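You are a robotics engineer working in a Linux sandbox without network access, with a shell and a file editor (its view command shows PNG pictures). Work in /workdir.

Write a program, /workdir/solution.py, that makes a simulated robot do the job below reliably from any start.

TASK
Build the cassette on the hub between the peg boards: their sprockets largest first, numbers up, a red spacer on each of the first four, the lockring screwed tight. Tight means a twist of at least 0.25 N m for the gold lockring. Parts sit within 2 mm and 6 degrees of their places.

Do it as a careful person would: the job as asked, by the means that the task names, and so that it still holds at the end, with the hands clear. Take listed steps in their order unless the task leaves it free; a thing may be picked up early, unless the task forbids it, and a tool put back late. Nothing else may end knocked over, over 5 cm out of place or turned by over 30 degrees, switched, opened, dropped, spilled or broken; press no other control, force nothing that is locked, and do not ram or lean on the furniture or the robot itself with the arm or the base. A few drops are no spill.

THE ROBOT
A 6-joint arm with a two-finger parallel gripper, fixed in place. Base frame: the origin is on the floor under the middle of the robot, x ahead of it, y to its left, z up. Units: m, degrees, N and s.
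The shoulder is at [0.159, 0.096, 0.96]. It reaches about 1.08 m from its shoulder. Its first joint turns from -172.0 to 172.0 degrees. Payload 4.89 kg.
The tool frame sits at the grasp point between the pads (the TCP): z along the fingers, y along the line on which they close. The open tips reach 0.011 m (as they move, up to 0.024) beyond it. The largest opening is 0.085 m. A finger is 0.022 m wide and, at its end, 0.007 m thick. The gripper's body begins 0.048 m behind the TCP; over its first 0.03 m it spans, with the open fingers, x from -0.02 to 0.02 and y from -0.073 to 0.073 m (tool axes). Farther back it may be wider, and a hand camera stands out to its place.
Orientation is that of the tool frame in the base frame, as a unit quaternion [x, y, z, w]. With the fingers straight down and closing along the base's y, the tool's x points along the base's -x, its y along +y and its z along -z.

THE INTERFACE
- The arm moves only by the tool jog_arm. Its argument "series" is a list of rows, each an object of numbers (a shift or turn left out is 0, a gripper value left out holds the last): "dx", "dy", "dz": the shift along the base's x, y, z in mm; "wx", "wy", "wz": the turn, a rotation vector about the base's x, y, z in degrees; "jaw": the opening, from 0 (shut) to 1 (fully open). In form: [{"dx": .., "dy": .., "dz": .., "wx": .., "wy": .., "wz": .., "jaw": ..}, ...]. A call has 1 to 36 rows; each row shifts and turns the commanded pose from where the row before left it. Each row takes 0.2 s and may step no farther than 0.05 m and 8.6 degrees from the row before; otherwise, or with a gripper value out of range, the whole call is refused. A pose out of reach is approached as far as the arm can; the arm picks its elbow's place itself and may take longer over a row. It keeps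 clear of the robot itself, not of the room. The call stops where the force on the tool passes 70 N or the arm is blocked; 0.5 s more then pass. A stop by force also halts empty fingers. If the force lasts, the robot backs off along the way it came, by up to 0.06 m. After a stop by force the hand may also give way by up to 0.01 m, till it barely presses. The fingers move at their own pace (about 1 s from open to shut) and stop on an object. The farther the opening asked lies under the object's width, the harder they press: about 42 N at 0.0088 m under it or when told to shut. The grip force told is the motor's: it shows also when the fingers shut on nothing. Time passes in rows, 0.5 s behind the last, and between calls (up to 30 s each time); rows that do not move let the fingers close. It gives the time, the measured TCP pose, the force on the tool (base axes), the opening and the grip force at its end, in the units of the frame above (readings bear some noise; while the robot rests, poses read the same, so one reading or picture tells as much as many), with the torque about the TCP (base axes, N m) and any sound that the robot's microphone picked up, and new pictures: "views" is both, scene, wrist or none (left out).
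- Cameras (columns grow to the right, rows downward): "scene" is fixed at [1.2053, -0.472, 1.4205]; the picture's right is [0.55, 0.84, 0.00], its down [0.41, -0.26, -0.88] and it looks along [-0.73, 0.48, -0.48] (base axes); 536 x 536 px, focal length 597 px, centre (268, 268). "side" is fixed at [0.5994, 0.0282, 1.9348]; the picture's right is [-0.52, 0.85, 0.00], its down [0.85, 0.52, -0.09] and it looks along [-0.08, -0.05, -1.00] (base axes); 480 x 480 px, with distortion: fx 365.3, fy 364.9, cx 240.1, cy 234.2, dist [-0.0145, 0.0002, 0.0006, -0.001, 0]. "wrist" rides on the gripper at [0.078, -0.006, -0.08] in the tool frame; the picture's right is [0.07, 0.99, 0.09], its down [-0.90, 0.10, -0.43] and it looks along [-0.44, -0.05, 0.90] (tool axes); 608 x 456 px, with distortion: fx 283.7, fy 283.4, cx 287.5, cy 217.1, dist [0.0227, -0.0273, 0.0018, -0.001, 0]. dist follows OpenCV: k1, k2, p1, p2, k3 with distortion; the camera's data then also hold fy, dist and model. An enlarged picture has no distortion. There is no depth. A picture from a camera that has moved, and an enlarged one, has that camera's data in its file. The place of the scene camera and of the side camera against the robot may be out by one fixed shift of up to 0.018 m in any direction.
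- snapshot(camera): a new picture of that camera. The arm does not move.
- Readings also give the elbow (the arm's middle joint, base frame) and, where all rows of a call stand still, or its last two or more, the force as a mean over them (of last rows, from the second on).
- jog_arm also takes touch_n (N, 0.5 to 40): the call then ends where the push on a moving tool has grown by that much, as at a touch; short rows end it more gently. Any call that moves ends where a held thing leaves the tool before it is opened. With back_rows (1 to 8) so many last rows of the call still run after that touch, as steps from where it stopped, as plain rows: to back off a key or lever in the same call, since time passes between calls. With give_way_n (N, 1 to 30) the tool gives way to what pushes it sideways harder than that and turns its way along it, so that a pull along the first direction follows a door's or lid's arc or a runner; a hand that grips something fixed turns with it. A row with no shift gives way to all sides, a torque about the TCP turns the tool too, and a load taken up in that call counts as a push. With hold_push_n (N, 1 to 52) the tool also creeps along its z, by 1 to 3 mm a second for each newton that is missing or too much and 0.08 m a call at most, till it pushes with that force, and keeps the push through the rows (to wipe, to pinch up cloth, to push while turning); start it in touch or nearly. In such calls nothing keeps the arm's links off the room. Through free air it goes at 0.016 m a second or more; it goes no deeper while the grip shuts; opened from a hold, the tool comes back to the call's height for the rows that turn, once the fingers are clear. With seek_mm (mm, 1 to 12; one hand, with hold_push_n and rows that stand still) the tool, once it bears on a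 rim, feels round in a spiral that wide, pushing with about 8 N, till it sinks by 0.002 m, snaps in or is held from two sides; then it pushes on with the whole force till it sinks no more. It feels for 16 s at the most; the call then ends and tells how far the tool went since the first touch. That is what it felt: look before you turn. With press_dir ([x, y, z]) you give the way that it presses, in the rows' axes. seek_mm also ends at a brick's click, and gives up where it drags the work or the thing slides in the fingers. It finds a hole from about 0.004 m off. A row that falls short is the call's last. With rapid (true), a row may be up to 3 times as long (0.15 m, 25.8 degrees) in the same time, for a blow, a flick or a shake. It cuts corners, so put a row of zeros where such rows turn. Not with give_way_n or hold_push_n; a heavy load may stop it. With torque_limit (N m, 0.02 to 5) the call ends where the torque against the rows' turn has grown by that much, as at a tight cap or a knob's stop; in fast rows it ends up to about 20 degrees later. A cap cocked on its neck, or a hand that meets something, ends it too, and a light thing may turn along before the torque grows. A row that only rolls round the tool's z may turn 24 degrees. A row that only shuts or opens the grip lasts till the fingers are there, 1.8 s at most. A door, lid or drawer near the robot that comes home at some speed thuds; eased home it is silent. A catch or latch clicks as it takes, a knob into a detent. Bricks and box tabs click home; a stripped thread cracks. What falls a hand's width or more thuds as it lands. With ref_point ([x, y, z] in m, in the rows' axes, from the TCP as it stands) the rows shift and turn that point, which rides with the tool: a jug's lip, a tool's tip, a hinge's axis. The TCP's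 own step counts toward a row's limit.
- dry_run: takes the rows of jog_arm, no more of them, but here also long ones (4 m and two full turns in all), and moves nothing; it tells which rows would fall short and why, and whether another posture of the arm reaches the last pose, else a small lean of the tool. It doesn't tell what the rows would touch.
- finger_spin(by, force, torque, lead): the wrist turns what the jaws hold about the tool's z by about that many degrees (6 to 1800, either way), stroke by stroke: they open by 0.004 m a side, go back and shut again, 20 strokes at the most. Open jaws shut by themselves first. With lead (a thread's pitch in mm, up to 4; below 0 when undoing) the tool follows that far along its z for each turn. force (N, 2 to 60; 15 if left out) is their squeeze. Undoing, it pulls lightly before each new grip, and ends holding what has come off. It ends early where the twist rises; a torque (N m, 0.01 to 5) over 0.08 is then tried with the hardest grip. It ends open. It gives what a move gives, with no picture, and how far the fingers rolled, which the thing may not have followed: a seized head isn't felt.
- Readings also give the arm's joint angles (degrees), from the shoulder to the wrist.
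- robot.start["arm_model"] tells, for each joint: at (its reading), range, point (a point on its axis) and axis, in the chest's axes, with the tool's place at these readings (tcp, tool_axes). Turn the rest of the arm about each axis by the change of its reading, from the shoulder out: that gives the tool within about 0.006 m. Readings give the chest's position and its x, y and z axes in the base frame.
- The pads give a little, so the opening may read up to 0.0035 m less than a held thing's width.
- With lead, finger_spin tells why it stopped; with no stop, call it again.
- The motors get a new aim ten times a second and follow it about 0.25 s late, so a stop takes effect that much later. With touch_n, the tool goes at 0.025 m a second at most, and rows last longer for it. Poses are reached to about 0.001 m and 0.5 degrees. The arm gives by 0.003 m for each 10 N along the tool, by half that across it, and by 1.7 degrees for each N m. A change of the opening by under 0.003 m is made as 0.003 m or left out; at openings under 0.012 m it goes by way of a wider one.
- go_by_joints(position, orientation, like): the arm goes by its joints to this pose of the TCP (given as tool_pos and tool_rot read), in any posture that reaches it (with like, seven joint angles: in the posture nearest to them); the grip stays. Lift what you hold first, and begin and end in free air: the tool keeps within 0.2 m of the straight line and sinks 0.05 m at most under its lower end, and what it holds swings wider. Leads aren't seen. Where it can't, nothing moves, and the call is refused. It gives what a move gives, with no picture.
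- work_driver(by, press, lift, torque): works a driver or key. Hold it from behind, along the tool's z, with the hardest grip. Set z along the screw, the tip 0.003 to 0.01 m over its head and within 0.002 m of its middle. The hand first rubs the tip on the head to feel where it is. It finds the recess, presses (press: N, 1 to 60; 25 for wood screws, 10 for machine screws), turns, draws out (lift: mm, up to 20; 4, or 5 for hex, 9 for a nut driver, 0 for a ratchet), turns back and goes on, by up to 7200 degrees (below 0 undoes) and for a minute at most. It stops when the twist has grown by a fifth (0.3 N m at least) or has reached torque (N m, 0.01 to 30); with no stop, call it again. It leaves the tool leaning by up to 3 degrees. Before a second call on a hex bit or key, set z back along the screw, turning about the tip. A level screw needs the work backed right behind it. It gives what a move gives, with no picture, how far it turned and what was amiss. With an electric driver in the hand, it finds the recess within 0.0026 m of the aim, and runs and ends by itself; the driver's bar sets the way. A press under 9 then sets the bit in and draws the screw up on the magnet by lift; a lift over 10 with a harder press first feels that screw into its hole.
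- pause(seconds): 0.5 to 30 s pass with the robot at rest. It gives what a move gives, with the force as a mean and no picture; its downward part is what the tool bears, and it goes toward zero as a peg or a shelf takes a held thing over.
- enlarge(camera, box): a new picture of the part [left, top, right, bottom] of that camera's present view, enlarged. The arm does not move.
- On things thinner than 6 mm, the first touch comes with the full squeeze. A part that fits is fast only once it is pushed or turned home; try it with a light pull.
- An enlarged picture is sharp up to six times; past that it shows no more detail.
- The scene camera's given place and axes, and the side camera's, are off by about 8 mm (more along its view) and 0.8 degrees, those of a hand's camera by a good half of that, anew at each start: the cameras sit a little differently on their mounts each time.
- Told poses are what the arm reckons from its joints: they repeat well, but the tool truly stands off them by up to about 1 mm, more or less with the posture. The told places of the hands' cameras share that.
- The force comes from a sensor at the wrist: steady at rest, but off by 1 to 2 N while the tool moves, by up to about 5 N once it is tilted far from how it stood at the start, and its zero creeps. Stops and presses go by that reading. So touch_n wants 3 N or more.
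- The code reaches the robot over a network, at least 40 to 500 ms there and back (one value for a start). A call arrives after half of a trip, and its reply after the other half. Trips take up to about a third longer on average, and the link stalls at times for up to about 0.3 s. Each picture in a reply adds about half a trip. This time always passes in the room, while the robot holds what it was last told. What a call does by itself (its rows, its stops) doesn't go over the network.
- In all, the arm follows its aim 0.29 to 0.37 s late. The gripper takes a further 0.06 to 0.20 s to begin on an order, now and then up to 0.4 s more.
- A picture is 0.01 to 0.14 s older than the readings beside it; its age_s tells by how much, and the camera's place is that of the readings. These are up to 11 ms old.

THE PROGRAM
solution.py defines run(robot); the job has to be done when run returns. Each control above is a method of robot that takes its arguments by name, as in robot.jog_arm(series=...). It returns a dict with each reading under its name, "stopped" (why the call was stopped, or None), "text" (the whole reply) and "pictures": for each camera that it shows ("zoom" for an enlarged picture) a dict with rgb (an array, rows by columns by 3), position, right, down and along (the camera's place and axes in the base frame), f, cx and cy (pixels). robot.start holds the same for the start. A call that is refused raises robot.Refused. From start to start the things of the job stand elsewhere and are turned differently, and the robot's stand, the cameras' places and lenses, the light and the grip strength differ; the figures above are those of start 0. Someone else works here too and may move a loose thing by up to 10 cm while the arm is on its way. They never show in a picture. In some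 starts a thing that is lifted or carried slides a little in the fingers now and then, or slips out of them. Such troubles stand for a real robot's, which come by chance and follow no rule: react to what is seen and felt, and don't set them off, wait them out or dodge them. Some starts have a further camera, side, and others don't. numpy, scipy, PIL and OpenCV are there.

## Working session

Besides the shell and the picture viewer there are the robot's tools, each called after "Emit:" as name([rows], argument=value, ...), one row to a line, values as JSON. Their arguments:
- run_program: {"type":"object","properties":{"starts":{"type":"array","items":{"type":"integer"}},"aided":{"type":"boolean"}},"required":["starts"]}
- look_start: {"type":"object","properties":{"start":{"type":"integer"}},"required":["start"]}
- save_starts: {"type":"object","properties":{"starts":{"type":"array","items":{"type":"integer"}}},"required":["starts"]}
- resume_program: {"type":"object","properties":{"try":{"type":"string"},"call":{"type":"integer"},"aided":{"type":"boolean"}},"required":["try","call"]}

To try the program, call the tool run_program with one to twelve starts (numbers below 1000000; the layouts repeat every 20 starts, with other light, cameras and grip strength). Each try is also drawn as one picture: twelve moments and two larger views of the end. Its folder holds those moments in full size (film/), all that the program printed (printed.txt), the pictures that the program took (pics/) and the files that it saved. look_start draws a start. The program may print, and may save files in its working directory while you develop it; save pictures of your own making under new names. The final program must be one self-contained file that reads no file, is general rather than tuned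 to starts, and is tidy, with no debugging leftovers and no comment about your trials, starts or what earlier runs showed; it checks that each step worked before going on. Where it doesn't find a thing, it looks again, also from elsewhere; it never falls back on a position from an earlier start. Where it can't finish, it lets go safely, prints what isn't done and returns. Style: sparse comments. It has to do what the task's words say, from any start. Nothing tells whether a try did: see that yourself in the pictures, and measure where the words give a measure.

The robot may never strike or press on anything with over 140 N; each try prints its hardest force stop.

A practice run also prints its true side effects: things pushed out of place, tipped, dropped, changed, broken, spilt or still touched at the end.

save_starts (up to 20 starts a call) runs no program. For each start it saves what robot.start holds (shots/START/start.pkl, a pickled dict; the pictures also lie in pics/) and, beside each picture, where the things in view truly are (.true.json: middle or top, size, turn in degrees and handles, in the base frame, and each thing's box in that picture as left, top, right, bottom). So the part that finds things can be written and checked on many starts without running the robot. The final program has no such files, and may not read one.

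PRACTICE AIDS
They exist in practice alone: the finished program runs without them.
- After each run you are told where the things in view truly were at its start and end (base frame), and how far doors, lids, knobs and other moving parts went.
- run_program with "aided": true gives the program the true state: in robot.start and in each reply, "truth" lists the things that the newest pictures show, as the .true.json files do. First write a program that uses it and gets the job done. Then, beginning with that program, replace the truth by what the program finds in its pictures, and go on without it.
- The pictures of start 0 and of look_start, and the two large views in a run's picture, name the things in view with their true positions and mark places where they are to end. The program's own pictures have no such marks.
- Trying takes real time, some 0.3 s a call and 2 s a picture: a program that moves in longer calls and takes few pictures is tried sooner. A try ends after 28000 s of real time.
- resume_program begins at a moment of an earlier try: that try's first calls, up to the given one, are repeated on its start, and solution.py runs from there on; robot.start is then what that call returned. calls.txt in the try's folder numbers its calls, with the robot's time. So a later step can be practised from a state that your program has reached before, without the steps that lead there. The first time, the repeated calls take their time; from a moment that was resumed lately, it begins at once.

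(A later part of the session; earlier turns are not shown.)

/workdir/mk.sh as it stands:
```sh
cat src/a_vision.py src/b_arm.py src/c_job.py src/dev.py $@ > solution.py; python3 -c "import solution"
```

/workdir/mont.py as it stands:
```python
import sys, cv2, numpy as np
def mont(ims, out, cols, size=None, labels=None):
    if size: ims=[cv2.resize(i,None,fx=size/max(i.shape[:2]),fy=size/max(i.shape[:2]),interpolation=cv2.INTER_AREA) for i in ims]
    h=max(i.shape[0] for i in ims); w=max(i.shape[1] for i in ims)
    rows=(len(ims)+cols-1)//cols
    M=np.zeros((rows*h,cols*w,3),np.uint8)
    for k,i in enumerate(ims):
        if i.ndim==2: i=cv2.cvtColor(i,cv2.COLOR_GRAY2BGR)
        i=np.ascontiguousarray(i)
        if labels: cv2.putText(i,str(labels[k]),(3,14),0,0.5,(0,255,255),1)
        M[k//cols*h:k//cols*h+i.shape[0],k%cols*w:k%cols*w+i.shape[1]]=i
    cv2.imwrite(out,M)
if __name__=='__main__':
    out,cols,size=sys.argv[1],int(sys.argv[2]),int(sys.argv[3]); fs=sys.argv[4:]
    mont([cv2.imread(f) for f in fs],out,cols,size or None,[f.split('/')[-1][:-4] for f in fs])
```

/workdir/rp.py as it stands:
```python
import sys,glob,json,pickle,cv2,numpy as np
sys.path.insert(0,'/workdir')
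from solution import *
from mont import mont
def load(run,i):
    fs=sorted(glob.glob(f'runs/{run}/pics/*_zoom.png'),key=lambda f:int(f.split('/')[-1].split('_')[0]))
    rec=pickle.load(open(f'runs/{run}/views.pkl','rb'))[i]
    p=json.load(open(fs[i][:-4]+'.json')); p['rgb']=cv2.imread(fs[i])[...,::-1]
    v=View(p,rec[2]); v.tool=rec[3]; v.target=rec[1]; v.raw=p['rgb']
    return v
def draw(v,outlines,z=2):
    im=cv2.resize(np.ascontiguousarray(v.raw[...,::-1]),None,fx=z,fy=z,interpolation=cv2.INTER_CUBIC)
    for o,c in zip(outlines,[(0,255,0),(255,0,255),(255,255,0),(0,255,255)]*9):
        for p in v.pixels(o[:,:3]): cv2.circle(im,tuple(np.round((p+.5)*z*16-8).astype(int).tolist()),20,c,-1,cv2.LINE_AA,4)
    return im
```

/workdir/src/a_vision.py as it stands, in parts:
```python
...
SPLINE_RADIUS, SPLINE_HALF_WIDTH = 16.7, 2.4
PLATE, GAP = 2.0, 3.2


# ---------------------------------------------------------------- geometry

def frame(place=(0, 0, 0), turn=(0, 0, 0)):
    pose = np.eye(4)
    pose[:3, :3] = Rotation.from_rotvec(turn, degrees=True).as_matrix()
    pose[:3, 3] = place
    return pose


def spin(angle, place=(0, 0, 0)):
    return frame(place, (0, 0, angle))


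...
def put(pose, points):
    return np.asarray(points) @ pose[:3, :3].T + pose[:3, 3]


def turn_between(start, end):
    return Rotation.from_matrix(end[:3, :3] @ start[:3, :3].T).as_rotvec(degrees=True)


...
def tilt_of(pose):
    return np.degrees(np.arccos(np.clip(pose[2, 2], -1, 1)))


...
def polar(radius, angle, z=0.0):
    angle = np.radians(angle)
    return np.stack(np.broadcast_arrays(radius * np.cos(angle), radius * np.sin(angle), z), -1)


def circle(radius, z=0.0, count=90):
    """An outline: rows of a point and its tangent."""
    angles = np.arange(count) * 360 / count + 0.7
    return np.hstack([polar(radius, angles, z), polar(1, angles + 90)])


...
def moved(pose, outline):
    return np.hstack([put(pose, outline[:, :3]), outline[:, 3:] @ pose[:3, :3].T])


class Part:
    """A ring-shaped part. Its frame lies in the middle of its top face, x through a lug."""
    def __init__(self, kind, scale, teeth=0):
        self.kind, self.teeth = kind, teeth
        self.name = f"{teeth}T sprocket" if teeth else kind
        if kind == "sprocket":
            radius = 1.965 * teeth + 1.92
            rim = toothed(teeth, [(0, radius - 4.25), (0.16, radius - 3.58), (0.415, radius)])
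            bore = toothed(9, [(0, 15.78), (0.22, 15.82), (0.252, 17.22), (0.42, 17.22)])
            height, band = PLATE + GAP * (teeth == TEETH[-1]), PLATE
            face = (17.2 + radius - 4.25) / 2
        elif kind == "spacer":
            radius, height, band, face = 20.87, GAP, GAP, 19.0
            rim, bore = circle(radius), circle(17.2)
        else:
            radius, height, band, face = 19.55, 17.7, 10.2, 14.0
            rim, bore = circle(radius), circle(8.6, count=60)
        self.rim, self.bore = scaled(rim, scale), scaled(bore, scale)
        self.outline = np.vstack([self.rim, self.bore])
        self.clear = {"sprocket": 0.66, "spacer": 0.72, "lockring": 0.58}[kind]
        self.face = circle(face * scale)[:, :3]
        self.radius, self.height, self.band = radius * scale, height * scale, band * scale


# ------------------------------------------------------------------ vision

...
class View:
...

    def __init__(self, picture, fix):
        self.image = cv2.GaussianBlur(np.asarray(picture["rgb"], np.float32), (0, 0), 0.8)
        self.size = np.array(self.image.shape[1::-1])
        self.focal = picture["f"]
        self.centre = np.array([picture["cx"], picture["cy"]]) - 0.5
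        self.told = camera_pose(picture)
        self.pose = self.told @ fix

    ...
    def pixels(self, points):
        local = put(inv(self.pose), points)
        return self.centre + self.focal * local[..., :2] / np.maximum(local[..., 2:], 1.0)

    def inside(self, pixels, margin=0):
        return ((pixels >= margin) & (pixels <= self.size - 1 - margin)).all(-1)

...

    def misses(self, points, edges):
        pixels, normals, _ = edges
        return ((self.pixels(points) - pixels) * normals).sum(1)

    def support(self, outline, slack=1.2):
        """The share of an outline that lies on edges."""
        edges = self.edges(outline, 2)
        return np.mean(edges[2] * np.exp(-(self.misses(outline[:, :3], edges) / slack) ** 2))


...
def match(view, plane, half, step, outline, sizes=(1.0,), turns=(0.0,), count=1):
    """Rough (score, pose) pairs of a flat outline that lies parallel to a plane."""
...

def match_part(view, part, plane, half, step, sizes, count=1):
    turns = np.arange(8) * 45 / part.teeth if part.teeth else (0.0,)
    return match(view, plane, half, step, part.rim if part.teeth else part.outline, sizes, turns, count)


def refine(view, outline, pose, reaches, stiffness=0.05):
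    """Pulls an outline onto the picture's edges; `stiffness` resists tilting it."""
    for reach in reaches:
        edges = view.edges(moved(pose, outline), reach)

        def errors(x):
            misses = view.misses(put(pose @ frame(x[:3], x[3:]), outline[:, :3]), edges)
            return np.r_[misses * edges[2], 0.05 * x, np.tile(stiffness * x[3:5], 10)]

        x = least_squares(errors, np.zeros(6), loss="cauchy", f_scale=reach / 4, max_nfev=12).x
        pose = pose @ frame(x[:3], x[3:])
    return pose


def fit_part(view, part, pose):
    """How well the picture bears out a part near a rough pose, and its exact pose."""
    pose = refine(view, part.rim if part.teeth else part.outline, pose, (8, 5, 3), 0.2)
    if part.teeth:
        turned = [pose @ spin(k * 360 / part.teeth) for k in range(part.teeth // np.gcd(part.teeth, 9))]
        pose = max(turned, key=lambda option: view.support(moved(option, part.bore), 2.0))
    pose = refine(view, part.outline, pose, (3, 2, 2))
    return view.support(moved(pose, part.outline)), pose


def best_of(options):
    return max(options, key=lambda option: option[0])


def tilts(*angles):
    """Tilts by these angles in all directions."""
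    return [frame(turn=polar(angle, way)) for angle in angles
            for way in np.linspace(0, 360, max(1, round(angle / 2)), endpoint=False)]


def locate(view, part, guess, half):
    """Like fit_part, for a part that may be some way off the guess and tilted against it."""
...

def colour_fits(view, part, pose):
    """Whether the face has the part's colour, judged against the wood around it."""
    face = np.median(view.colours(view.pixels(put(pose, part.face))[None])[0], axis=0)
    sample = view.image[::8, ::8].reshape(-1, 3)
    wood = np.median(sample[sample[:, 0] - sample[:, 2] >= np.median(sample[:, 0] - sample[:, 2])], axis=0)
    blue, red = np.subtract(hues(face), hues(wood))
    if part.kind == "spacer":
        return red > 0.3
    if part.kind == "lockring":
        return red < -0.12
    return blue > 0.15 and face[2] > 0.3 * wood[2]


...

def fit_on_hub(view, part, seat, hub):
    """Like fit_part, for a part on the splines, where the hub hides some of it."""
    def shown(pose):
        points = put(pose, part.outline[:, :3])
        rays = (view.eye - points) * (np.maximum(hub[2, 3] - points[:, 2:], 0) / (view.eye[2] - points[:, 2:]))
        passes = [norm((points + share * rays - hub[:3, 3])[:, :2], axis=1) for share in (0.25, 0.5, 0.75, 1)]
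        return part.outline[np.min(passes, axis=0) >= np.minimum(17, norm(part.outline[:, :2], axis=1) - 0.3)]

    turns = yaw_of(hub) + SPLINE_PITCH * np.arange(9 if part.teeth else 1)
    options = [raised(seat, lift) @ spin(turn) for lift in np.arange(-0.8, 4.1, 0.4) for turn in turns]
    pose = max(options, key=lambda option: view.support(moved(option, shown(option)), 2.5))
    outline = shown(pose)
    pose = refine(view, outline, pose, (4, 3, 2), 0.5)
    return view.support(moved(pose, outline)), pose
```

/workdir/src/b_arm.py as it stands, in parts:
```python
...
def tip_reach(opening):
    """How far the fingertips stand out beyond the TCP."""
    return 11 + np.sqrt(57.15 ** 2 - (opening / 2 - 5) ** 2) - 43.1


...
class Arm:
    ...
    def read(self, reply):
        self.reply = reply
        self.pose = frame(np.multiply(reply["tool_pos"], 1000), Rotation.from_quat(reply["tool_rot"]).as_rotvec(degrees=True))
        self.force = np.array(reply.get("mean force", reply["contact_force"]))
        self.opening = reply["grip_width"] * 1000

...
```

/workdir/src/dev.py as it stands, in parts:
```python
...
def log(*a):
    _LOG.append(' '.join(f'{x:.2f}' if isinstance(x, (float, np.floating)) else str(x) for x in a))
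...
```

View /workdir/view/a.png

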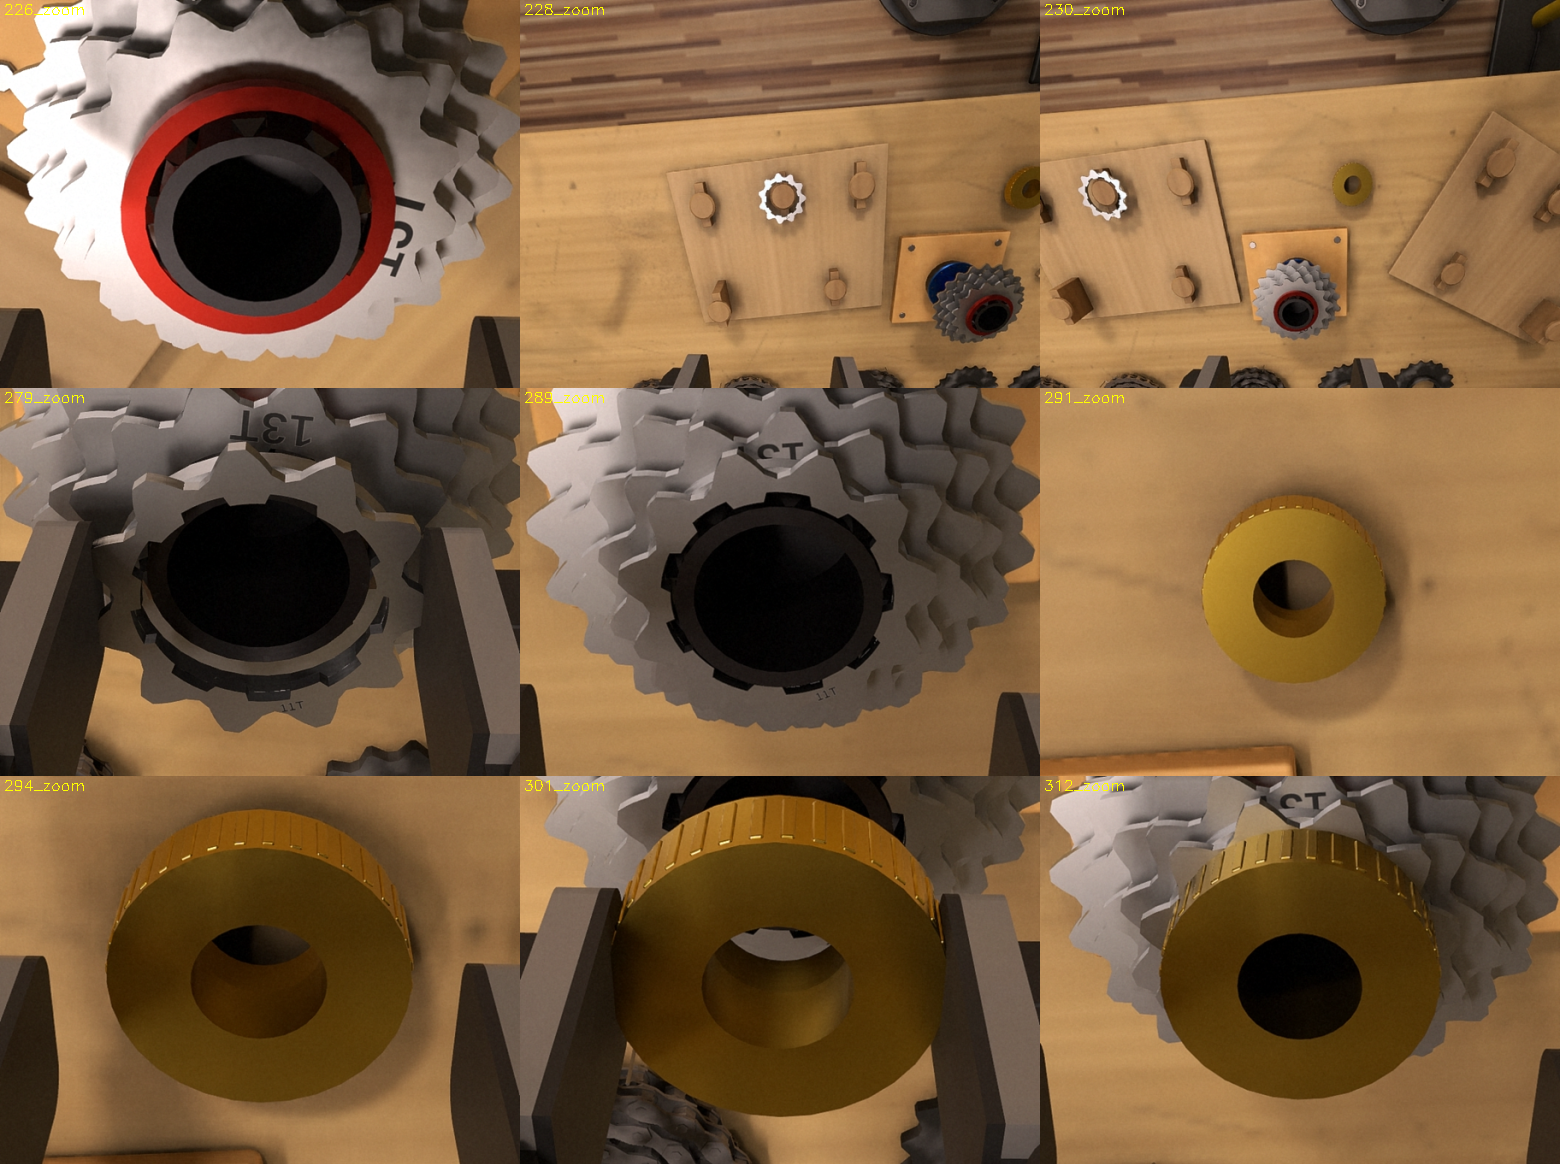

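```bash
cd /workdir && cp -r src src_v1 && python3 - <<'E'
import re
s=open('src/a_vision.py').read()

s=s.replace('''        self.outline = np.vstack([self.rim, self.bore])
        self.clear = {"sprocket": 0.66, "spacer": 0.72, "lockring": 0.58}[kind]
        self.face = circle(face * scale)[:, :3]
        self.radius, self.height, self.band = radius * scale, height * scale, band * scale
''','''        self.face = circle(face * scale)[:, :3]
        self.radius, self.height, self.band = radius * scale, height * scale, band * scale
        self.walls = [(self.rim, self.band, 1), (self.bore, self.band if teeth else self.height, -1)]
        self.pose = None
''')

s=s.replace('''    def __init__(self, picture, fix):
''','''    def __init__(self, picture, fix):
        self.blinds = []
''')

s=s.replace('''    def misses(self, points, edges):''','''    def shown(self, walls, pose):
        """Those upper and lower edges of a part's walls that are in sight, and the share of the upper."""
        eye = put(inv(pose), self.eye)
        tops, feet = np.vstack([top for top, _, _ in walls]), []
        for top, depth, side in walls:
            rays = eye - top[:, :3]
            facing = side * (top[:, 4] * rays[:, 0] - top[:, 3] * rays[:, 1]) / norm(rays, axis=1)
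            feet.append(top[facing > 0.15] - [0, 0, depth, 0, 0, 0])
        outline = np.vstack([tops] + feet)
        points = put(pose, outline[:, :3])
        seen = self.inside(self.pixels(points), 5)
        for hides in self.blinds:
            seen &= ~hides(points, self.eye)
        share = seen[:len(tops)].mean()
        return outline[seen] if share > 0.1 else outline, share

    def misses(self, points, edges):''')

a=s.index('def match_part'); b=s.index('def colour_fits')
s=s[:a]+'''def match_part(view, part, plane, half, step, sizes, count=1):
    if part.teeth:
        return match(view, plane, half, step, part.rim, sizes, np.arange(8) * 45 / part.teeth, count)
    return match(view, plane, half, step, np.vstack([part.rim, part.bore]), sizes, count=count)


def refine(view, walls, pose, reaches, stiffness=0.03):
    """Pulls walls onto the edges within reach; `stiffness` resists tilting them."""
    damping = np.diag([0.003, 0.003, 0.003, stiffness, stiffness, 0.003])
    for reach in reaches:
        reach = max(2, round(reach * view.focal / norm(pose[:3, 3] - view.eye)))
        outline = view.shown(walls, pose)[0]
        points = outline[:, :3]
        edges = _, normals, weights = view.edges(moved(pose, outline), reach)
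        total = np.zeros(6)
        for _ in range(4):
            seen = inv(view.pose) @ pose
            local = put(seen, points)
            slopes = np.c_[normals, -(normals * local[:, :2]).sum(1) / local[:, 2]] * view.focal / local[:, 2:]
            slopes = slopes @ seen[:3, :3]
            slopes = np.hstack([slopes, np.radians(np.cross(points, slopes))])
            misses = view.misses(points, edges)
            weighted = slopes.T * weights ** 2 / (1 + (4 * misses / reach) ** 2)
            step = -np.linalg.solve(weighted @ slopes + damping, weighted @ misses + damping @ total)
            step /= max(1, norm(step) / 4)
            pose, total = pose @ frame(step[:3], step[3:]), total + step
    return pose


def borne_out(view, walls, pose, slack=1.2):
    outline, share = view.shown(walls, pose)
    return view.support(moved(pose, outline), slack) * min(1, share / 0.45)


def fit_part(view, part, pose):
    """How well the picture bears out a part near a rough pose, and its exact pose."""
    walls = part.walls[:1] if part.teeth else part.walls
    pose = refine(view, walls, pose, (1.8, 1.2, 0.8, 0.5), 0.5)
    # The upper edge of a wall is easily taken for its lower one.
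    eye = put(inv(pose), view.eye)
    across = np.degrees(np.arctan2(eye[1], eye[0])) + 90
    nudges = [frame((0, 0, lift), polar(np.degrees(dip / part.radius), across))
              for lift, dip in ((1, -1), (-1, 1), (2, 0), (-2, 0))]
    options = [pose] + [refine(view, walls, pose @ nudge, (0.8, 0.5, 0.4), 0.5) for nudge in nudges]
    pose = max(options, key=lambda option: borne_out(view, walls, option))
    if part.teeth:
        options = [pose @ spin(k * 360 / part.teeth) for k in range(part.teeth // np.gcd(part.teeth, 9))]
        pose = max(options, key=lambda option: borne_out(view, part.walls[1:], option, 2.0))
    pose = refine(view, part.walls, pose, (0.4, 0.25, 0.2))
    return borne_out(view, part.walls, pose), pose


def best_of(options):
    return max(options, key=lambda option: option[0])


def tilts(*angles):
    """Tilts by these angles in all directions."""
    return [frame(turn=polar(angle, way)) for angle in angles
            for way in np.linspace(0, 360, max(1, round(angle / 2)), endpoint=False)]


def locate(view, part, guess, half, stages=((0,), (12, 24), (36,))):
    """Like fit_part, for a part that may be some way off the guess and tilted against it."""
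    best = fit_part(view, part, guess)
    for angles in stages:
        if best[0] > CLEARLY_SEEN:
            break
        sizes = np.arange(0.88, 1.13, 0.03 if any(angles) else 0.015)
        rough = [match_part(view, part, guess @ lean, half, 0.6, sizes)[0] for lean in tilts(*angles)]
        rough.sort(key=lambda option: -option[0])
        best = best_of([best] + [fit_part(view, part, pose) for _, pose in rough[:4]])
        best = best_of([best, fit_part(view, part, best[1])])
    return best


'''+s[b:]
s=s[:s.index('def fit_on_hub')].rstrip()+'\n'
s=s.replace('PLATE, GAP = 2.0, 3.2\n','PLATE, GAP = 2.0, 3.2\n\n# Shares of a part\'s outline that have to lie on edges in a picture.\nSEEN, CLEARLY_SEEN = 0.48, 0.65\n')
s+='''

def behind_box(pose, spans):
    """A test for points that a box hides from an eye."""
    def hides(points, eye):
        start, end = put(inv(pose), points), put(inv(pose), eye)
        cuts = (np.transpose(spans)[:, None] - start) / (end - start + 1e-9)
        return np.maximum(cuts.min(0).max(1), 0) < np.minimum(cuts.max(0).min(1), 1)
    return hides


def behind_post(top, radius):
    """A test for points that an upright post hides from an eye above it."""
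    def hides(points, eye):
        start = (points - top)[:, :2]
        rays = (eye - points)[:, :2] * np.maximum(top[2] - points[:, 2:], 0) / (eye[2] - points[:, 2:])
        share = np.clip(-(start * rays).sum(1) / ((rays ** 2).sum(1) + 1e-9), 0, 1)
        return norm(start + share[:, None] * rays, axis=1) < np.minimum(radius, norm(start, axis=1) - 0.3)
    return hides
'''
open('src/a_vision.py','w').write(s)
E
sh mk.sh; cat > t4.py <<'E'
from rp import *
import re,time
from multiprocessing import Pool
cv2.setNumThreads(1)
def cases(run):
    L=open(f'runs/{run}/log.txt').read().split('\n')
    h=[l for l in L if l.startswith('hub')][0]
    top=np.array(re.findall(r'\[([^\]]*)\]',h)[1].split(),float); s=float(h.split()[-3])
    s={'006_start2':0.9625,'006_start9':1.02,'006_start1':1.01}[run]
    out=[];name=None
    for a,b in zip(L,L[1:]):
        m=re.match(r'\s+#view (\d+)',a)
        if not m: continue
        if ' found ' in b and 'TROUBLE' not in b: name=b.split(' found')[0]; kind='found'; sup=float(b.split('found')[1].split()[0])
        elif b.split() and b.split()[0] in('near','hand','seat'): kind=b.split()[0]; sup=float(b.split()[1])
        else: continue
        w=float(re.search(r' w ([\d.]+)',b).group(1)) if kind=='hand' else None
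        out.append((run,int(m.group(1)),name,kind,sup,top,s,w))
    return out
def prep(c):
    run,i,name,kind,sup,top,s,w=c
    part=Part('sprocket',s,int(name[:2])) if 'T ' in name else Part(name,s)
    v=load(run,i); v.blinds=[behind_post(top,16.3*s)]
    if w:
        for sg in (1,-1): v.blinds.append(behind_box(v.tool,[(-11,11),sorted((sg*w/2,sg*(w/2+8))),(-48,tip_reach(w))]))
    return v,part
def one(c):
    v,part=prep(c)
    t=time.time(); sup,p=locate(v,part,frame(v.target),9); t=time.time()-t
    res=[]
    rng=np.random.default_rng(c[1])
    if sup>0.45 and c[3]=='hand':
      for k in range(4):
        g=p@frame(rng.uniform(-6,6,3),rng.uniform(-8,8,3))
        s2,q=locate(v,part,g,9); res.append(round(float(norm(q[:3,3]-p[:3,3])),1))
    return c,sup,p,t,res,borne_out(v,part.walls[:1],p),borne_out(v,part.walls[1:],p)
if __name__=='__main__':
    C=sum([cases(r) for r in sys.argv[1:]],[])
    with Pool() as P: R=P.map(one,C)
    pickle.dump(R,open('t4.pkl','wb'))
    last=None
    for c,sup,p,t,res,a,b in R:
        if c[2]!=last: print('\n'+c[2][:8],end=': '); last=c[2]
        print(f'{c[1]}{c[3][0]} {c[4]:.2f}>{sup:.2f}',f'{res}' if res and max(res)>0.2 else '',end=' | ')
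    print(np.median([r[3] for r in R]))
E
nproc; OMP_NUM_THREADS=1 python3 t4.py 006_start1 006_start2 006_start9
```

```text
2
Still running in the background as job /tmp/bash_jobs.1000/25dd9e193149 (pid 2599).
```

```bash
cat /tmp/bash_jobs.1000/25dd9e193149/stdout /tmp/bash_jobs.1000/25dd9e193149/stderr
```

```text
2

21T spro: 18f 0.82>0.04  | 19n 0.82>0.01  | 20h 0.82>0.00  | 21h 0.83>0.00  | 22s 0.81>0.02  | 
spacer: 23f 0.93>0.01  | 24n 0.87>0.00  | 25h 0.80>0.00  | 26h 0.79>0.00  | 27s 0.87>0.00  | 
19T spro: 28f 0.86>0.03  | 29n 0.82>0.03  | 30h 0.76>0.00  | 31h 0.76>0.00  | 32s 0.61>0.02  | 
spacer: 33f 0.92>0.02  | 34n 0.88>0.00  | 35h 0.80>0.00  | 36h 0.81>0.00  | 37s 0.89>0.00  | 
17T spro: 38f 0.87>0.03  | 39n 0.82>0.01  | 40h 0.75>0.00  | 41h 0.79>0.00  | 42s 0.57>0.03  | 
spacer: 43f 0.93>0.02  | 44n 0.86>0.00  | 45h 0.81>0.00  | 46h 0.84>0.00  | 47s 0.89>0.00  | 
15T spro: 48f 0.79>0.07  | 49n 0.73>0.01  | 50h 0.73>0.00  | 51h 0.79>0.00  | 52s 0.61>0.02  | 
spacer: 53f 0.88>0.01  | 54n 0.88>0.00  | 55h 0.82>0.00  | 56h 0.82>0.00  | 57s 0.89>0.00  | 
13T spro: 58f 0.80>0.02  | 59n 0.73>0.00  | 60h 0.37>0.00  | 61s 0.17>0.01  | 62s 0.20>0.00  | 63s 0.17>0.00  | 64f 0.24>0.01  | 65f 0.18>0.06  | 69f 0.21>0.03  | 70s 0.18>0.00  | 71s 0.21>0.01  | 72s 0.15>0.00  | 76f 0.21>0.03  | 77s 0.18>0.00  | 78s 0.21>0.00  | 79s 0.16>0.00  | 83f 0.24>0.01  | 84s 0.18>0.00  | 85s 0.20>0.00  | 86s 0.16>0.00  | 
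21T spro: 14f 0.88>0.05  | 15n 0.85>0.05  | 16h 0.80>0.00  | 17h 0.82>0.00  | 18s 0.82>0.03  | 
spacer: 19f 0.91>0.01  | 20n 0.90>0.00  | 21h 0.82>0.00  | 22h 0.82>0.00  | 23s 0.89>0.02  | 
19T spro: 24f 0.79>0.05  | 25n 0.77>0.02  | 26h 0.74>0.00  | 27h 0.76>0.00  | 28s 0.60>0.03  | 
spacer: 29f 0.91>0.02  | 30n 0.89>0.00  | 31h 0.82>0.00  | 32h 0.83>0.00  | 33s 0.89>0.00  | 
17T spro: 34f 0.88>0.04  | 35n 0.79>0.02  | 36h 0.75>0.00  | 37h 0.81>0.00  | 38s 0.63>0.02  | 
spacer: 39f 0.86>0.01  | 40n 0.84>0.00  | 41h 0.82>0.00  | 42h 0.84>0.00  | 43s 0.89>0.00  | 
15T spro: 44f 0.78>0.03  | 45n 0.71>0.02  | 46h 0.74>0.00  | 47h 0.77>0.00  | 48s 0.62>0.02  | 
spacer: 49f 0.94>0.03  | 50n 0.89>0.00  | 51h 0.80>0.00  | 52h 0.84>0.00  | 53s 0.41>0.00  | 54s 0.50>0.02  | 55s 0.92>0.00  | 59f 0.29>0.04  | 60f 0.64>0.00  | 61s 0.39>0.01  | 
13T spro: 62f 0.78>0.04  | 63n 0.73>0.00  | 64h 0.73>0.00  | 65h 0.71>0.00  | 66s 0.60>0.02  | 
11T spro: 67f 0.84>0.02  | 68n 0.73>0.00  | 69h 0.69>0.00  | 70h 0.73>0.00  | 71h 0.72>0.00  | 72h 0.70>0.00  | 73s 0.68>0.01  | 
lockring: 74f 0.72>0.07  | 75n 0.67>0.00  | 76h 0.57>0.00  | 77h 0.62>0.00  | 78h 0.62>0.00  | 79s 0.69>0.01  | 
21T spro: 14f 0.80>0.06  | 15n 0.84>0.03  | 16h 0.82>0.00  | 17h 0.83>0.00  | 18s 0.82>0.04  | 
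spacer: 19f 0.86>0.02  | 20n 0.81>0.00  | 21h 0.77>0.00  | 22h 0.79>0.00  | 23s 0.85>0.00  | 
19T spro: 24f 0.86>0.03  | 25n 0.82>0.04  | 26h 0.74>0.01  | 27h 0.78>0.00  | 28s 0.59>0.03  | 
spacer: 29f 0.90>0.02  | 30n 0.83>0.00  | 31h 0.78>0.00  | 32h 0.79>0.00  | 33s 0.85>0.00  | 
17T spro: 34f 0.80>0.04  | 35n 0.83>0.02  | 36h 0.74>0.02  | 37h 0.78>0.00  | 38s 0.57>0.02  | 
spacer: 39f 0.84>0.02  | 40n 0.85>0.00  | 41h 0.79>0.00  | 42h 0.83>0.00  | 43s 0.84>0.00  | 
15T spro: 44f 0.85>0.04  | 45n 0.77>0.01  | 46h 0.72>0.00  | 47h 0.74>0.00  | 48s 0.56>0.01  | 
spacer: 49f 0.83>0.03  | 50n 0.84>0.00  | 51h 0.80>0.00  | 52h 0.83>0.00  | 53s 0.88>0.02  | 
13T spro: 54f 0.79>0.04  | 55n 0.77>0.00  | 56h 0.68>0.00  | 57h 0.75>0.00  | 58s 0.61>0.01  | 
11T spro: 59f 0.81>0.02  | 60n 0.70>0.01  | 61h 0.66>0.00  | 62h 0.67>0.00  | 63s 0.67>0.01  | 
lockring: 64f 0.65>0.05  | 65n 0.61>0.00  | 66h 0.54>0.00  | 67h 0.62>0.00  | 68h 0.62>0.00  | 69s 0.68>0.00  | 9.05615234375
```

```bash
cd /workdir && OMP_NUM_THREADS=1 python3 - <<'E'
from t4 import *
C=cases('006_start2'); c=C[5]; print(c)
v,part=prep(c)
g=frame(v.target)
o,sh=v.shown(part.walls,g); print(len(o),sh, v.support(moved(g,o)))
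p=refine(v,part.walls,g,(1.8,1.2,.8,.5),.5); print(p[:3,3]-g[:3,3],borne_out(v,part.walls,p))
print(fit_part(v,part,g))
E
```

```text
('006_start2', 19, 'spacer', 'found', 0.91, array([ 674.03, -186.08,  972.24]), 0.9625, None)
241 1.0 0.2309289899103275
[ 37.39 -15.68  22.97] 0.010491113923211818
(0.009518437780716692, array([[   1.  ,   -0.  ,    0.  ,  623.98],
       [   0.  ,    1.  ,   -0.  , -320.2 ],
       [  -0.  ,    0.  ,    1.  ,  913.32],
       [   0.  ,    0.  ,    0.  ,    1.  ]]))
```

```bash
cd /workdir && sed -i 's/misses = view.misses(points, edges)$/misses = view.misses(put(pose, points), edges)/' src/a_vision.py && sh mk.sh && sed -i 's/for k in range(4):/for k in range(2):/' t4.py && time OMP_NUM_THREADS=1 timeout 560 python3 t4.py 006_start2
```

```text
21T spro: 14f 0.88>0.75  | 15n 0.85>0.78  | 16h 0.80>0.82  | 17h 0.82>0.83  | 18s 0.82>0.75  | 
spacer: 19f 0.91>0.92  | 20n 0.90>0.47  | 21h 0.82>0.51 [4.9, 4.8] | 22h 0.82>0.80 [0.2, 1.4] | 23s 0.89>0.88  | 
19T spro: 24f 0.79>0.72  | 25n 0.77>0.70  | 26h 0.74>0.77  | 27h 0.76>0.80  | 28s 0.60>0.51  | 
spacer: 29f 0.91>0.89  | 30n 0.89>0.69  | 31h 0.82>0.60 [0.7, 5.0] | 32h 0.83>0.38  | 33s 0.89>0.87  | 
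17T spro: 34f 0.88>0.74  | 35n 0.79>0.72  | 36h 0.75>0.77  | 37h 0.81>0.81  | 38s 0.63>0.61  | 
spacer: 39f 0.86>0.88  | 40n 0.84>0.45  | 41h 0.82>0.44  | 42h 0.84>0.44  | 43s 0.89>0.87  | 
15T spro: 44f 0.78>0.67  | 45n 0.71>0.65  | 46h 0.74>0.78  | 47h 0.77>0.79  | 48s 0.62>0.60  | 
spacer: 49f 0.94>0.90  | 50n 0.89>0.45  | 51h 0.80>0.39  | 52h 0.84>0.46 [4.4, 0.0] | 53s 0.41>0.46  | 54s 0.50>0.84  | 55s 0.92>0.89  | 59f 0.29>0.10  | 60f 0.64>0.37  | 61s 0.39>0.85  | 
13T spro: 62f 0.78>0.67  | 63n 0.73>0.67  | 64h 0.73>0.75  | 65h 0.71>0.74  | 66s 0.60>0.59  | 
11T spro: 67f 0.84>0.71  | 68n 0.73>0.64  | 69h 0.69>0.66  | 70h 0.73>0.68  | 71h 0.72>0.67  | 72h 0.70>0.66  | 73s 0.68>0.63  | 
lockring: 74f 0.72>0.72  | 75n 0.67>0.47  | 76h 0.57>0.49 [0.1, 0.8] | 77h 0.62>0.63  | 78h 0.62>0.63  | 79s 0.69>0.65  | 0.5090789794921875
real	1m39.548s
user	2m59.928s
sys	0m0.229s
```

```bash
cd /workdir && OMP_NUM_THREADS=1 python3 - <<'E'
from t4 import *
R=pickle.load(open('t4.pkl','rb'))
ims=[];lab=[]
for c,sup,p,*_ in R:
    if c[1] in (20,32,51,53,75,76):
        v,part=prep(c); o,_=v.shown(part.walls,p)
        ims.append(draw(v,[moved(p,o)],1)); lab.append(f'{c[1]} {sup:.2f} tilt {tilt_of(p):.1f}')
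mont(ims,'view/a.png',3,None,lab)
E
```

```text
(no output)
```

View /workdir/view/a.png

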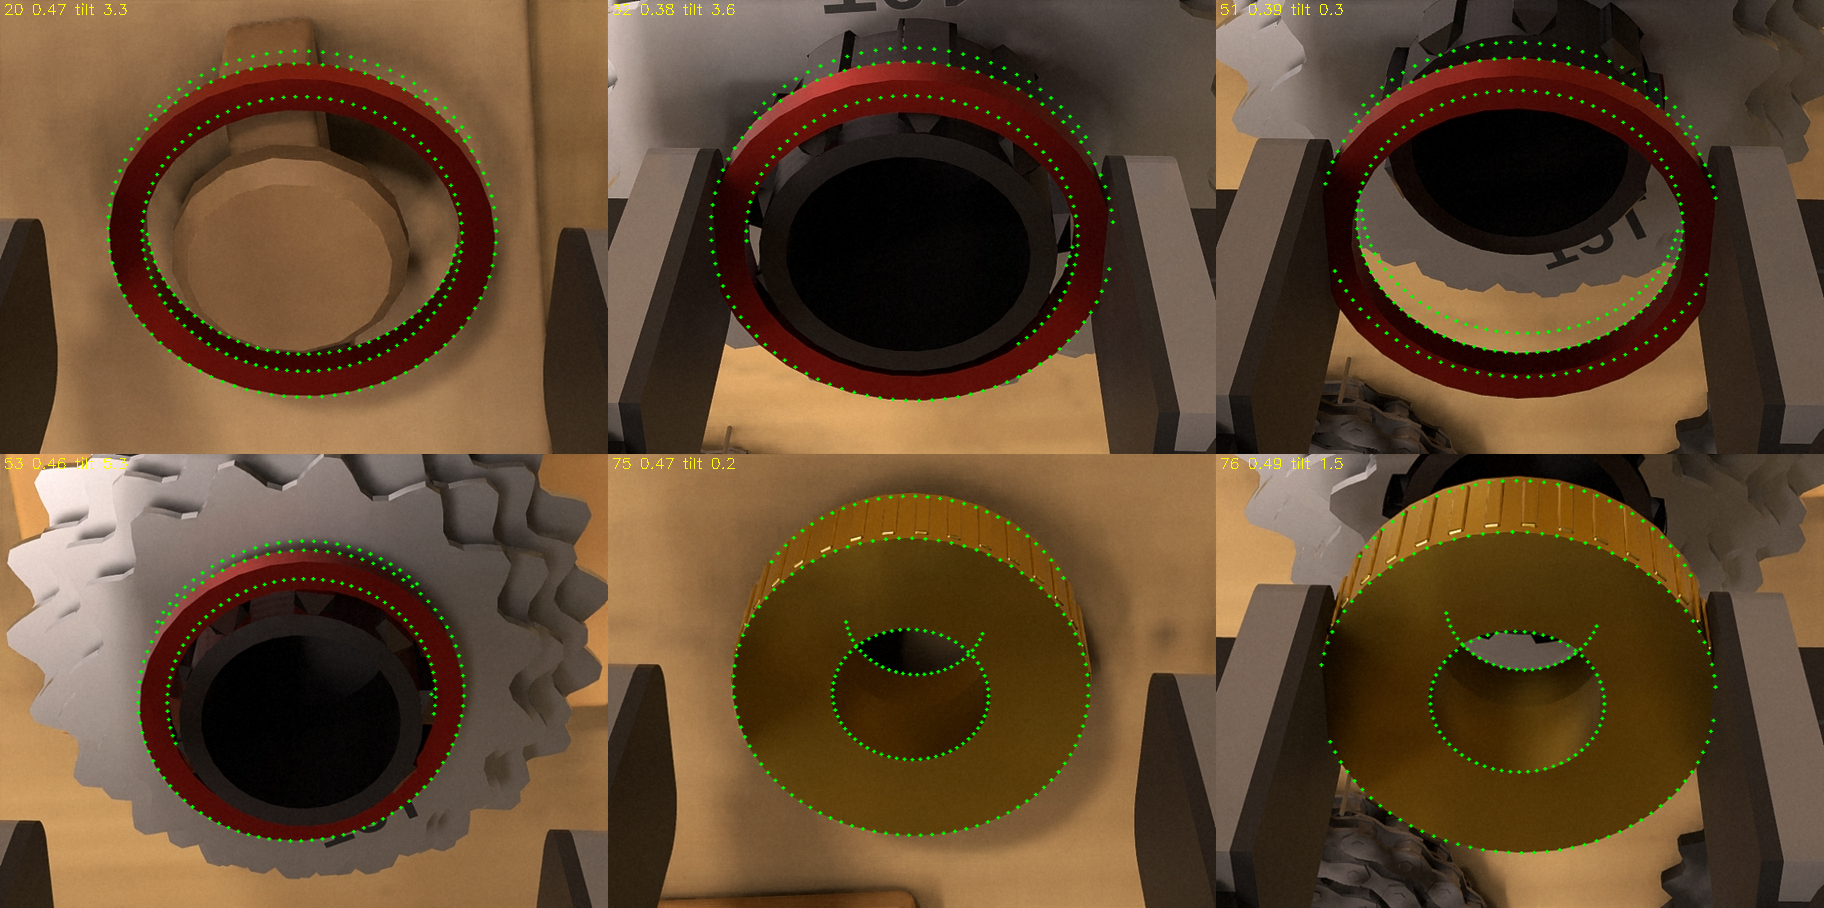

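```bash
cd /workdir && python3 - <<'E'
s=open('src/a_vision.py').read()
s=s.replace('''            feet.append(top[facing > 0.15] - [0, 0, depth, 0, 0, 0])
''','''            passing = norm(top[:, :2] + rays[:, :2] * depth / (eye[2] + depth), axis=1) - norm(top[:, :2], axis=1)
            feet.append(top[(facing > 0.15) & (side * passing > 0)] - [0, 0, depth, 0, 0, 0])
''')
a=s.index('def fit_part'); b=s.index('def best_of')
s=s[:a]+'''def fit_part(view, part, pose):
    """How well the picture bears out a part near a rough pose, and its exact pose."""
    walls = part.walls[:1] if part.teeth else part.walls

    def pulled(start, *reaches):
        end = refine(view, walls, start, reaches, 0.5)
        return borne_out(view, walls, end), end

    best = best_of([pulled(pose, 0.7, 0.5, 0.4), pulled(pose, 1.8, 1.2, 0.8, 0.5, 0.4)])
    # The upper edge of a wall is easily taken for its lower one.
    eye, wall = put(inv(pose), view.eye), min(part.band, GAP)
    across = np.degrees(np.arctan2(eye[1], eye[0])) + 90
    nudges = [frame((0, 0, (near + far) * wall / 2), polar(np.degrees((far - near) * wall / 2 / part.radius), across))
              for near, far in ((1, 0), (1, 1), (0, 1), (-1, 0), (-1, -1))]
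    pose = best_of([best] + [pulled(best[1] @ nudge, 0.8, 0.5, 0.4) for nudge in nudges])[1]
    if part.teeth:
        options = [pose @ spin(k * 360 / part.teeth) for k in range(part.teeth // np.gcd(part.teeth, 9))]
        pose = max(options, key=lambda option: borne_out(view, part.walls[1:], option, 2.0))
    pose = refine(view, part.walls, pose, (0.4, 0.25, 0.2))
    return borne_out(view, part.walls, pose), pose


'''+s[b:]
open('src/a_vision.py','w').write(s)
E
sh mk.sh; OMP_NUM_THREADS=1 python3 - <<'E'
from t4 import *
C=[c for r in ('006_start2','006_start9') for c in cases(r) if c[2]=='lockring']
V=[]
for c in C:
    v,part=prep(c); V.append((v,c[6],fit_part(v,part,frame(v.target))[1]))
def ev(R,B,band,H):
    out=[]
    for v,s,p in V:
        w=[(circle(R*s),band*s,1),(circle(B*s,count=60),H*s,-1)]
        q=refine(v,w,p,(.4,.3,.2,.2)); out.append((borne_out(v,w,q),q[2,3]-p[2,3],tilt_of(q)))
    return np.mean(out,0)
x=[19.55,8.6,10.2,17.7]
for it in range(2):
  for k,st in ((1,.04),(2,.25),(3,.3)):
    r=[(ev(*[x[j]+d*st*(j==k) for j in range(4)])[0],d) for d in range(-3,4)]
    x[k]+=max(r)[1]*st
  print(x,ev(*x))
for v,s,p in V: print(p[:3,3],tilt_of(p), p[2,3]-v.eye[2])
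print([c[5][2]-106*c[6]+17.7*c[6] for c in C][::6])
E
```

```text
[19.55, 8.6, 10.7, 17.4] [ 0.62 -0.44  0.78]
[19.55, 8.68, 10.7, 17.4] [ 0.72 -0.37  0.81]
[ 573.71 -143.54  885.79] 0.38341542024396263 -223.17617350087482
[ 574.66 -143.27  885.17] 0.03907455029044083 -115.01405702504371
[ 674.65 -186.13 1003.16] 1.3455998062657202 -98.10299262050512
[ 673.77 -186.21  986.98] 1.099045939121051 -97.41394192118526
[ 674.28 -186.18  985.  ] 1.1306439456383248 -97.69737583498045
[ 674.51 -185.77  981.46] 0.6273238182913428 -127.41078865139764
[ 504.37 -362.02  901.22] 5.432464311527986 -225.85198321442363
[ 504.66 -368.45  905.1 ] 0.16323424820463542 -106.84895429665426
[ 592.79 -390.59 1030.34] 0.47922171538275404 -89.226130887316
[ 592.51 -390.65 1014.03] 1.262100941538967 -89.92452339443969
[ 593.34 -390.43 1011.45] 0.9593737744500825 -90.409379280748
[ 593.46 -390.36 1007.58] 0.776801410337797 -119.18629282646782
[887.25125, 906.704]
```

```bash
cd /workdir && sed -i 's/radius, height, band, face = 19.55, 17.7, 10.2, 14.0/radius, height, band, face = 19.4, 17.4, 10.55, 14.0/; s/circle(8.6, count=60)/circle(8.62, count=60)/' src/a_vision.py && sh mk.sh && sed -i "s/C=sum(\[cases(r) for r in sys.argv\[1:\]\],\[\])/C=[c for r in sys.argv[1:] for c in cases(r) if c[2] in ('spacer','lockring') or (r=='006_start1' and c[1] in (60,61,62,63))]/" t4.py && time OMP_NUM_THREADS=1 timeout 560 python3 t4.py 006_start2 006_start9 006_start1
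```

```text
spacer: 19f 0.91>0.92  | 20n 0.90>0.52  | 21h 0.82>0.45  | 22h 0.82>0.81 [2.4, 0.4] | 23s 0.89>0.88  | 29f 0.91>0.90  | 30n 0.89>0.74  | 31h 0.82>0.51 [2.6, 0.1] | 32h 0.83>0.44  | 33s 0.89>0.87  | 39f 0.86>0.88  | 40n 0.84>0.50  | 41h 0.82>0.49 [5.0, 0.1] | 42h 0.84>0.48 [2.4, 2.4] | 43s 0.89>0.86  | 49f 0.94>0.90  | 50n 0.89>0.49  | 51h 0.80>0.51  | 52h 0.84>0.51 [3.2, 0.2] | 53s 0.41>0.87  | 54s 0.50>0.87  | 55s 0.92>0.88  | 59f 0.29>0.22  | 60f 0.64>0.36  | 61s 0.39>0.84  | 
lockring: 74f 0.72>0.80  | 75n 0.67>0.83  | 76h 0.57>0.75  | 77h 0.62>0.84  | 78h 0.62>0.76 [0.1, 0.3] | 79s 0.69>0.82  | 
spacer: 19f 0.86>0.88  | 20n 0.81>0.82  | 21h 0.77>0.46 [5.5, 5.4] | 22h 0.79>0.77 [0.5, 0.1] | 23s 0.85>0.85  | 29f 0.90>0.90  | 30n 0.83>0.68  | 31h 0.78>0.50 [4.8, 1.1] | 32h 0.79>0.40  | 33s 0.85>0.83  | 39f 0.84>0.86  | 40n 0.85>0.45  | 41h 0.79>0.43  | 42h 0.83>0.75 [1.7, 0.0] | 43s 0.84>0.81  | 49f 0.83>0.85  | 50n 0.84>0.83  | 51h 0.80>0.40  | 52h 0.83>0.45  | 53s 0.88>0.84  | 
lockring: 64f 0.65>0.75  | 65n 0.61>0.77  | 66h 0.54>0.70  | 67h 0.62>0.76  | 68h 0.62>0.83  | 69s 0.68>0.81  | 
spacer: 23f 0.93>0.90  | 24n 0.87>0.31  | 25h 0.80>0.40  | 26h 0.79>0.39  | 27s 0.87>0.85  | 33f 0.92>0.89  | 34n 0.88>0.47  | 35h 0.80>0.37  | 36h 0.81>0.52 [3.2, 3.1] | 37s 0.89>0.85  | 43f 0.93>0.91  | 44n 0.86>0.75  | 45h 0.81>0.42  | 46h 0.84>0.47 [4.2, 4.1] | 47s 0.89>0.84  | 53f 0.88>0.84  | 54n 0.88>0.30  | 55h 0.82>0.43  | 56h 0.82>0.83 [1.6, 1.6] | 57s 0.89>0.84  | 
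13T spro: 60h 0.37>0.72  | 61s 0.17>0.73  | 62s 0.20>0.72  | 63s 0.17>0.77  | 0.04584670066833496
real	0m48.301s
user	1m33.705s
sys	0m0.216s
```

```bash
cd /workdir && sed -i 's/stiffness, stiffness, 0.003\])/stiffness, stiffness, 10.0])/' src/a_vision.py && sh mk.sh && OMP_NUM_THREADS=1 python3 - <<'E'
from t4 import *
c=[c for c in cases('006_start2') if c[1]==21][0]
v,part=prep(c); g=frame(v.target)
for yaw in (0,):
    p=g
    print(borne_out(v,part.walls,p))
    for r in (.7,.5,.4,.25,.2):
        p=refine(v,part.walls,p,(r,),.5); print(r,borne_out(v,part.walls,p),p[:3,3]-g[:3,3],turn_between(g,p))
o,_=v.shown(part.walls,g);o2,_=v.shown(part.walls,p)
cv2.imwrite('view/a.png',draw(v,[moved(g,o),moved(p,o2)]))
E
```

```text
0.2517497276119069
0.7 0.7971327920552023 [ 0.66 -0.21 -0.47] [-0.23  0.37 -0.  ]
0.5 0.8012422431772648 [ 0.7  -0.22 -0.52] [-0.19  0.34 -0.  ]
0.4 0.8019578005138109 [ 0.7  -0.21 -0.52] [-0.2   0.35 -0.  ]
0.25 0.8025994693398728 [ 0.69 -0.21 -0.49] [-0.19  0.39 -0.  ]
0.2 0.8021307061838566 [ 0.69 -0.21 -0.49] [-0.19  0.4  -0.  ]
```

View /workdir/view/a.png

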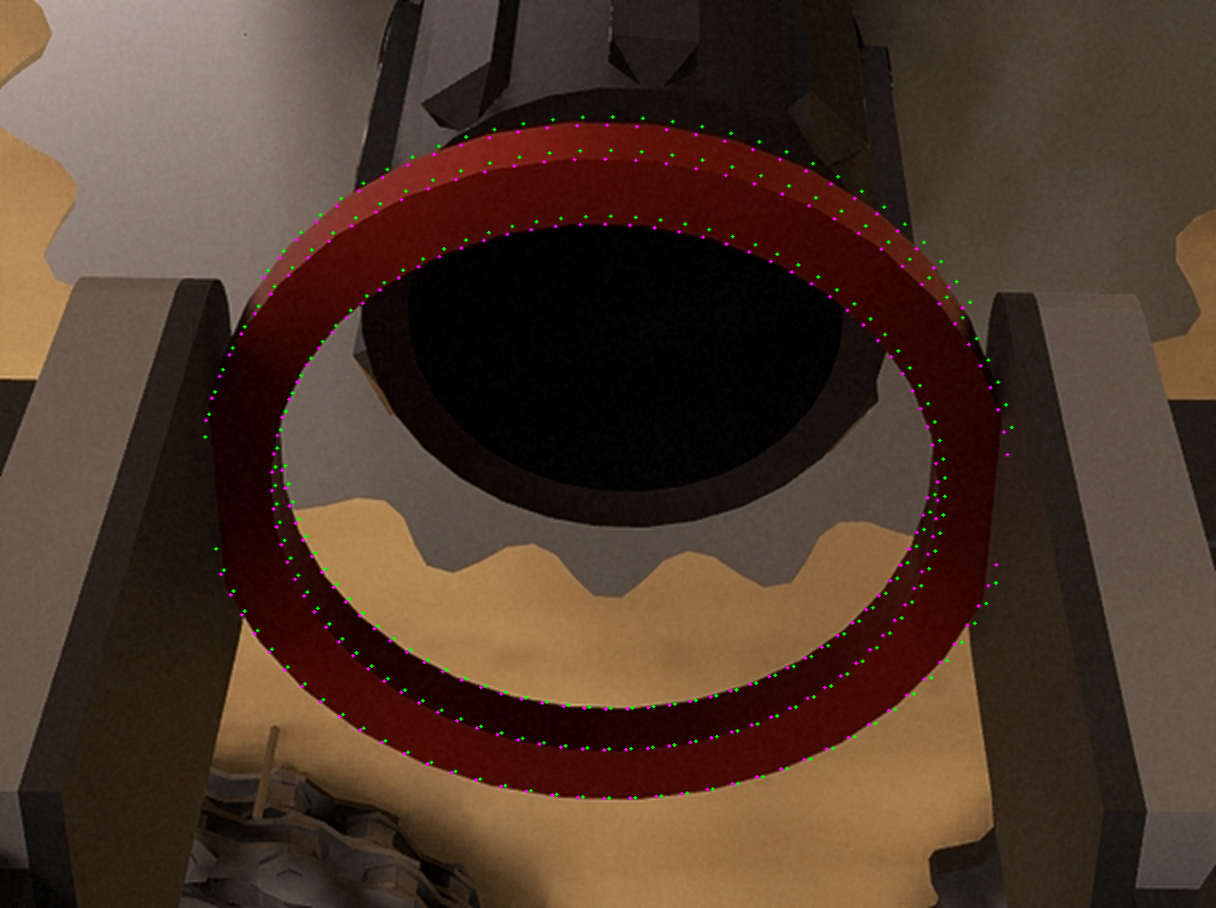

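```bash
cd /workdir && time OMP_NUM_THREADS=1 timeout 560 python3 t4.py 006_start2 006_start9 006_start1 | sed 's/[0-9]\.[0-9][0-9]>//g; s/  | / /g'
```

```text
spacer: 19f 0.92 20n 0.86 21h 0.80 22h 0.81 23s 0.85 29f 0.89 30n 0.82 31h 0.80 32h 0.77 33s 0.87 39f 0.88 40n 0.81 41h 0.78 42h 0.80 43s 0.86 49f 0.90 50n 0.81 51h 0.81 52h 0.84 53s 0.87 54s 0.87 55s 0.88 59f 0.11 60f 0.37 61s 0.86 
lockring: 74f 0.80 75n 0.83 76h 0.75 77h 0.83 78h 0.83 79s 0.82 
spacer: 19f 0.88 20n 0.82 21h 0.78 22h 0.78 23s 0.84 29f 0.90 30n 0.83 31h 0.79 32h 0.78 33s 0.80 39f 0.86 40n 0.84 41h 0.77 42h 0.76 43s 0.82 49f 0.85 50n 0.84 51h 0.77 52h 0.78 53s 0.84 
lockring: 64f 0.75 65n 0.77 66h 0.74 67h 0.85 68h 0.86 69s 0.81 
spacer: 23f 0.90 24n 0.81 25h 0.79 26h 0.79 27s 0.86 33f 0.90 34n 0.79 35h 0.78 36h 0.80 37s 0.85 43f 0.91 44n 0.83 45h 0.78 46h 0.79 47s 0.83 53f 0.84 54n 0.79 55h 0.80 56h 0.83 57s 0.85 
13T spro: 60h 0.72 61s 0.73 62s 0.71 63s 0.77 0.03879427909851074
real	0m14.812s
user	0m22.568s
sys	0m0.203s
```

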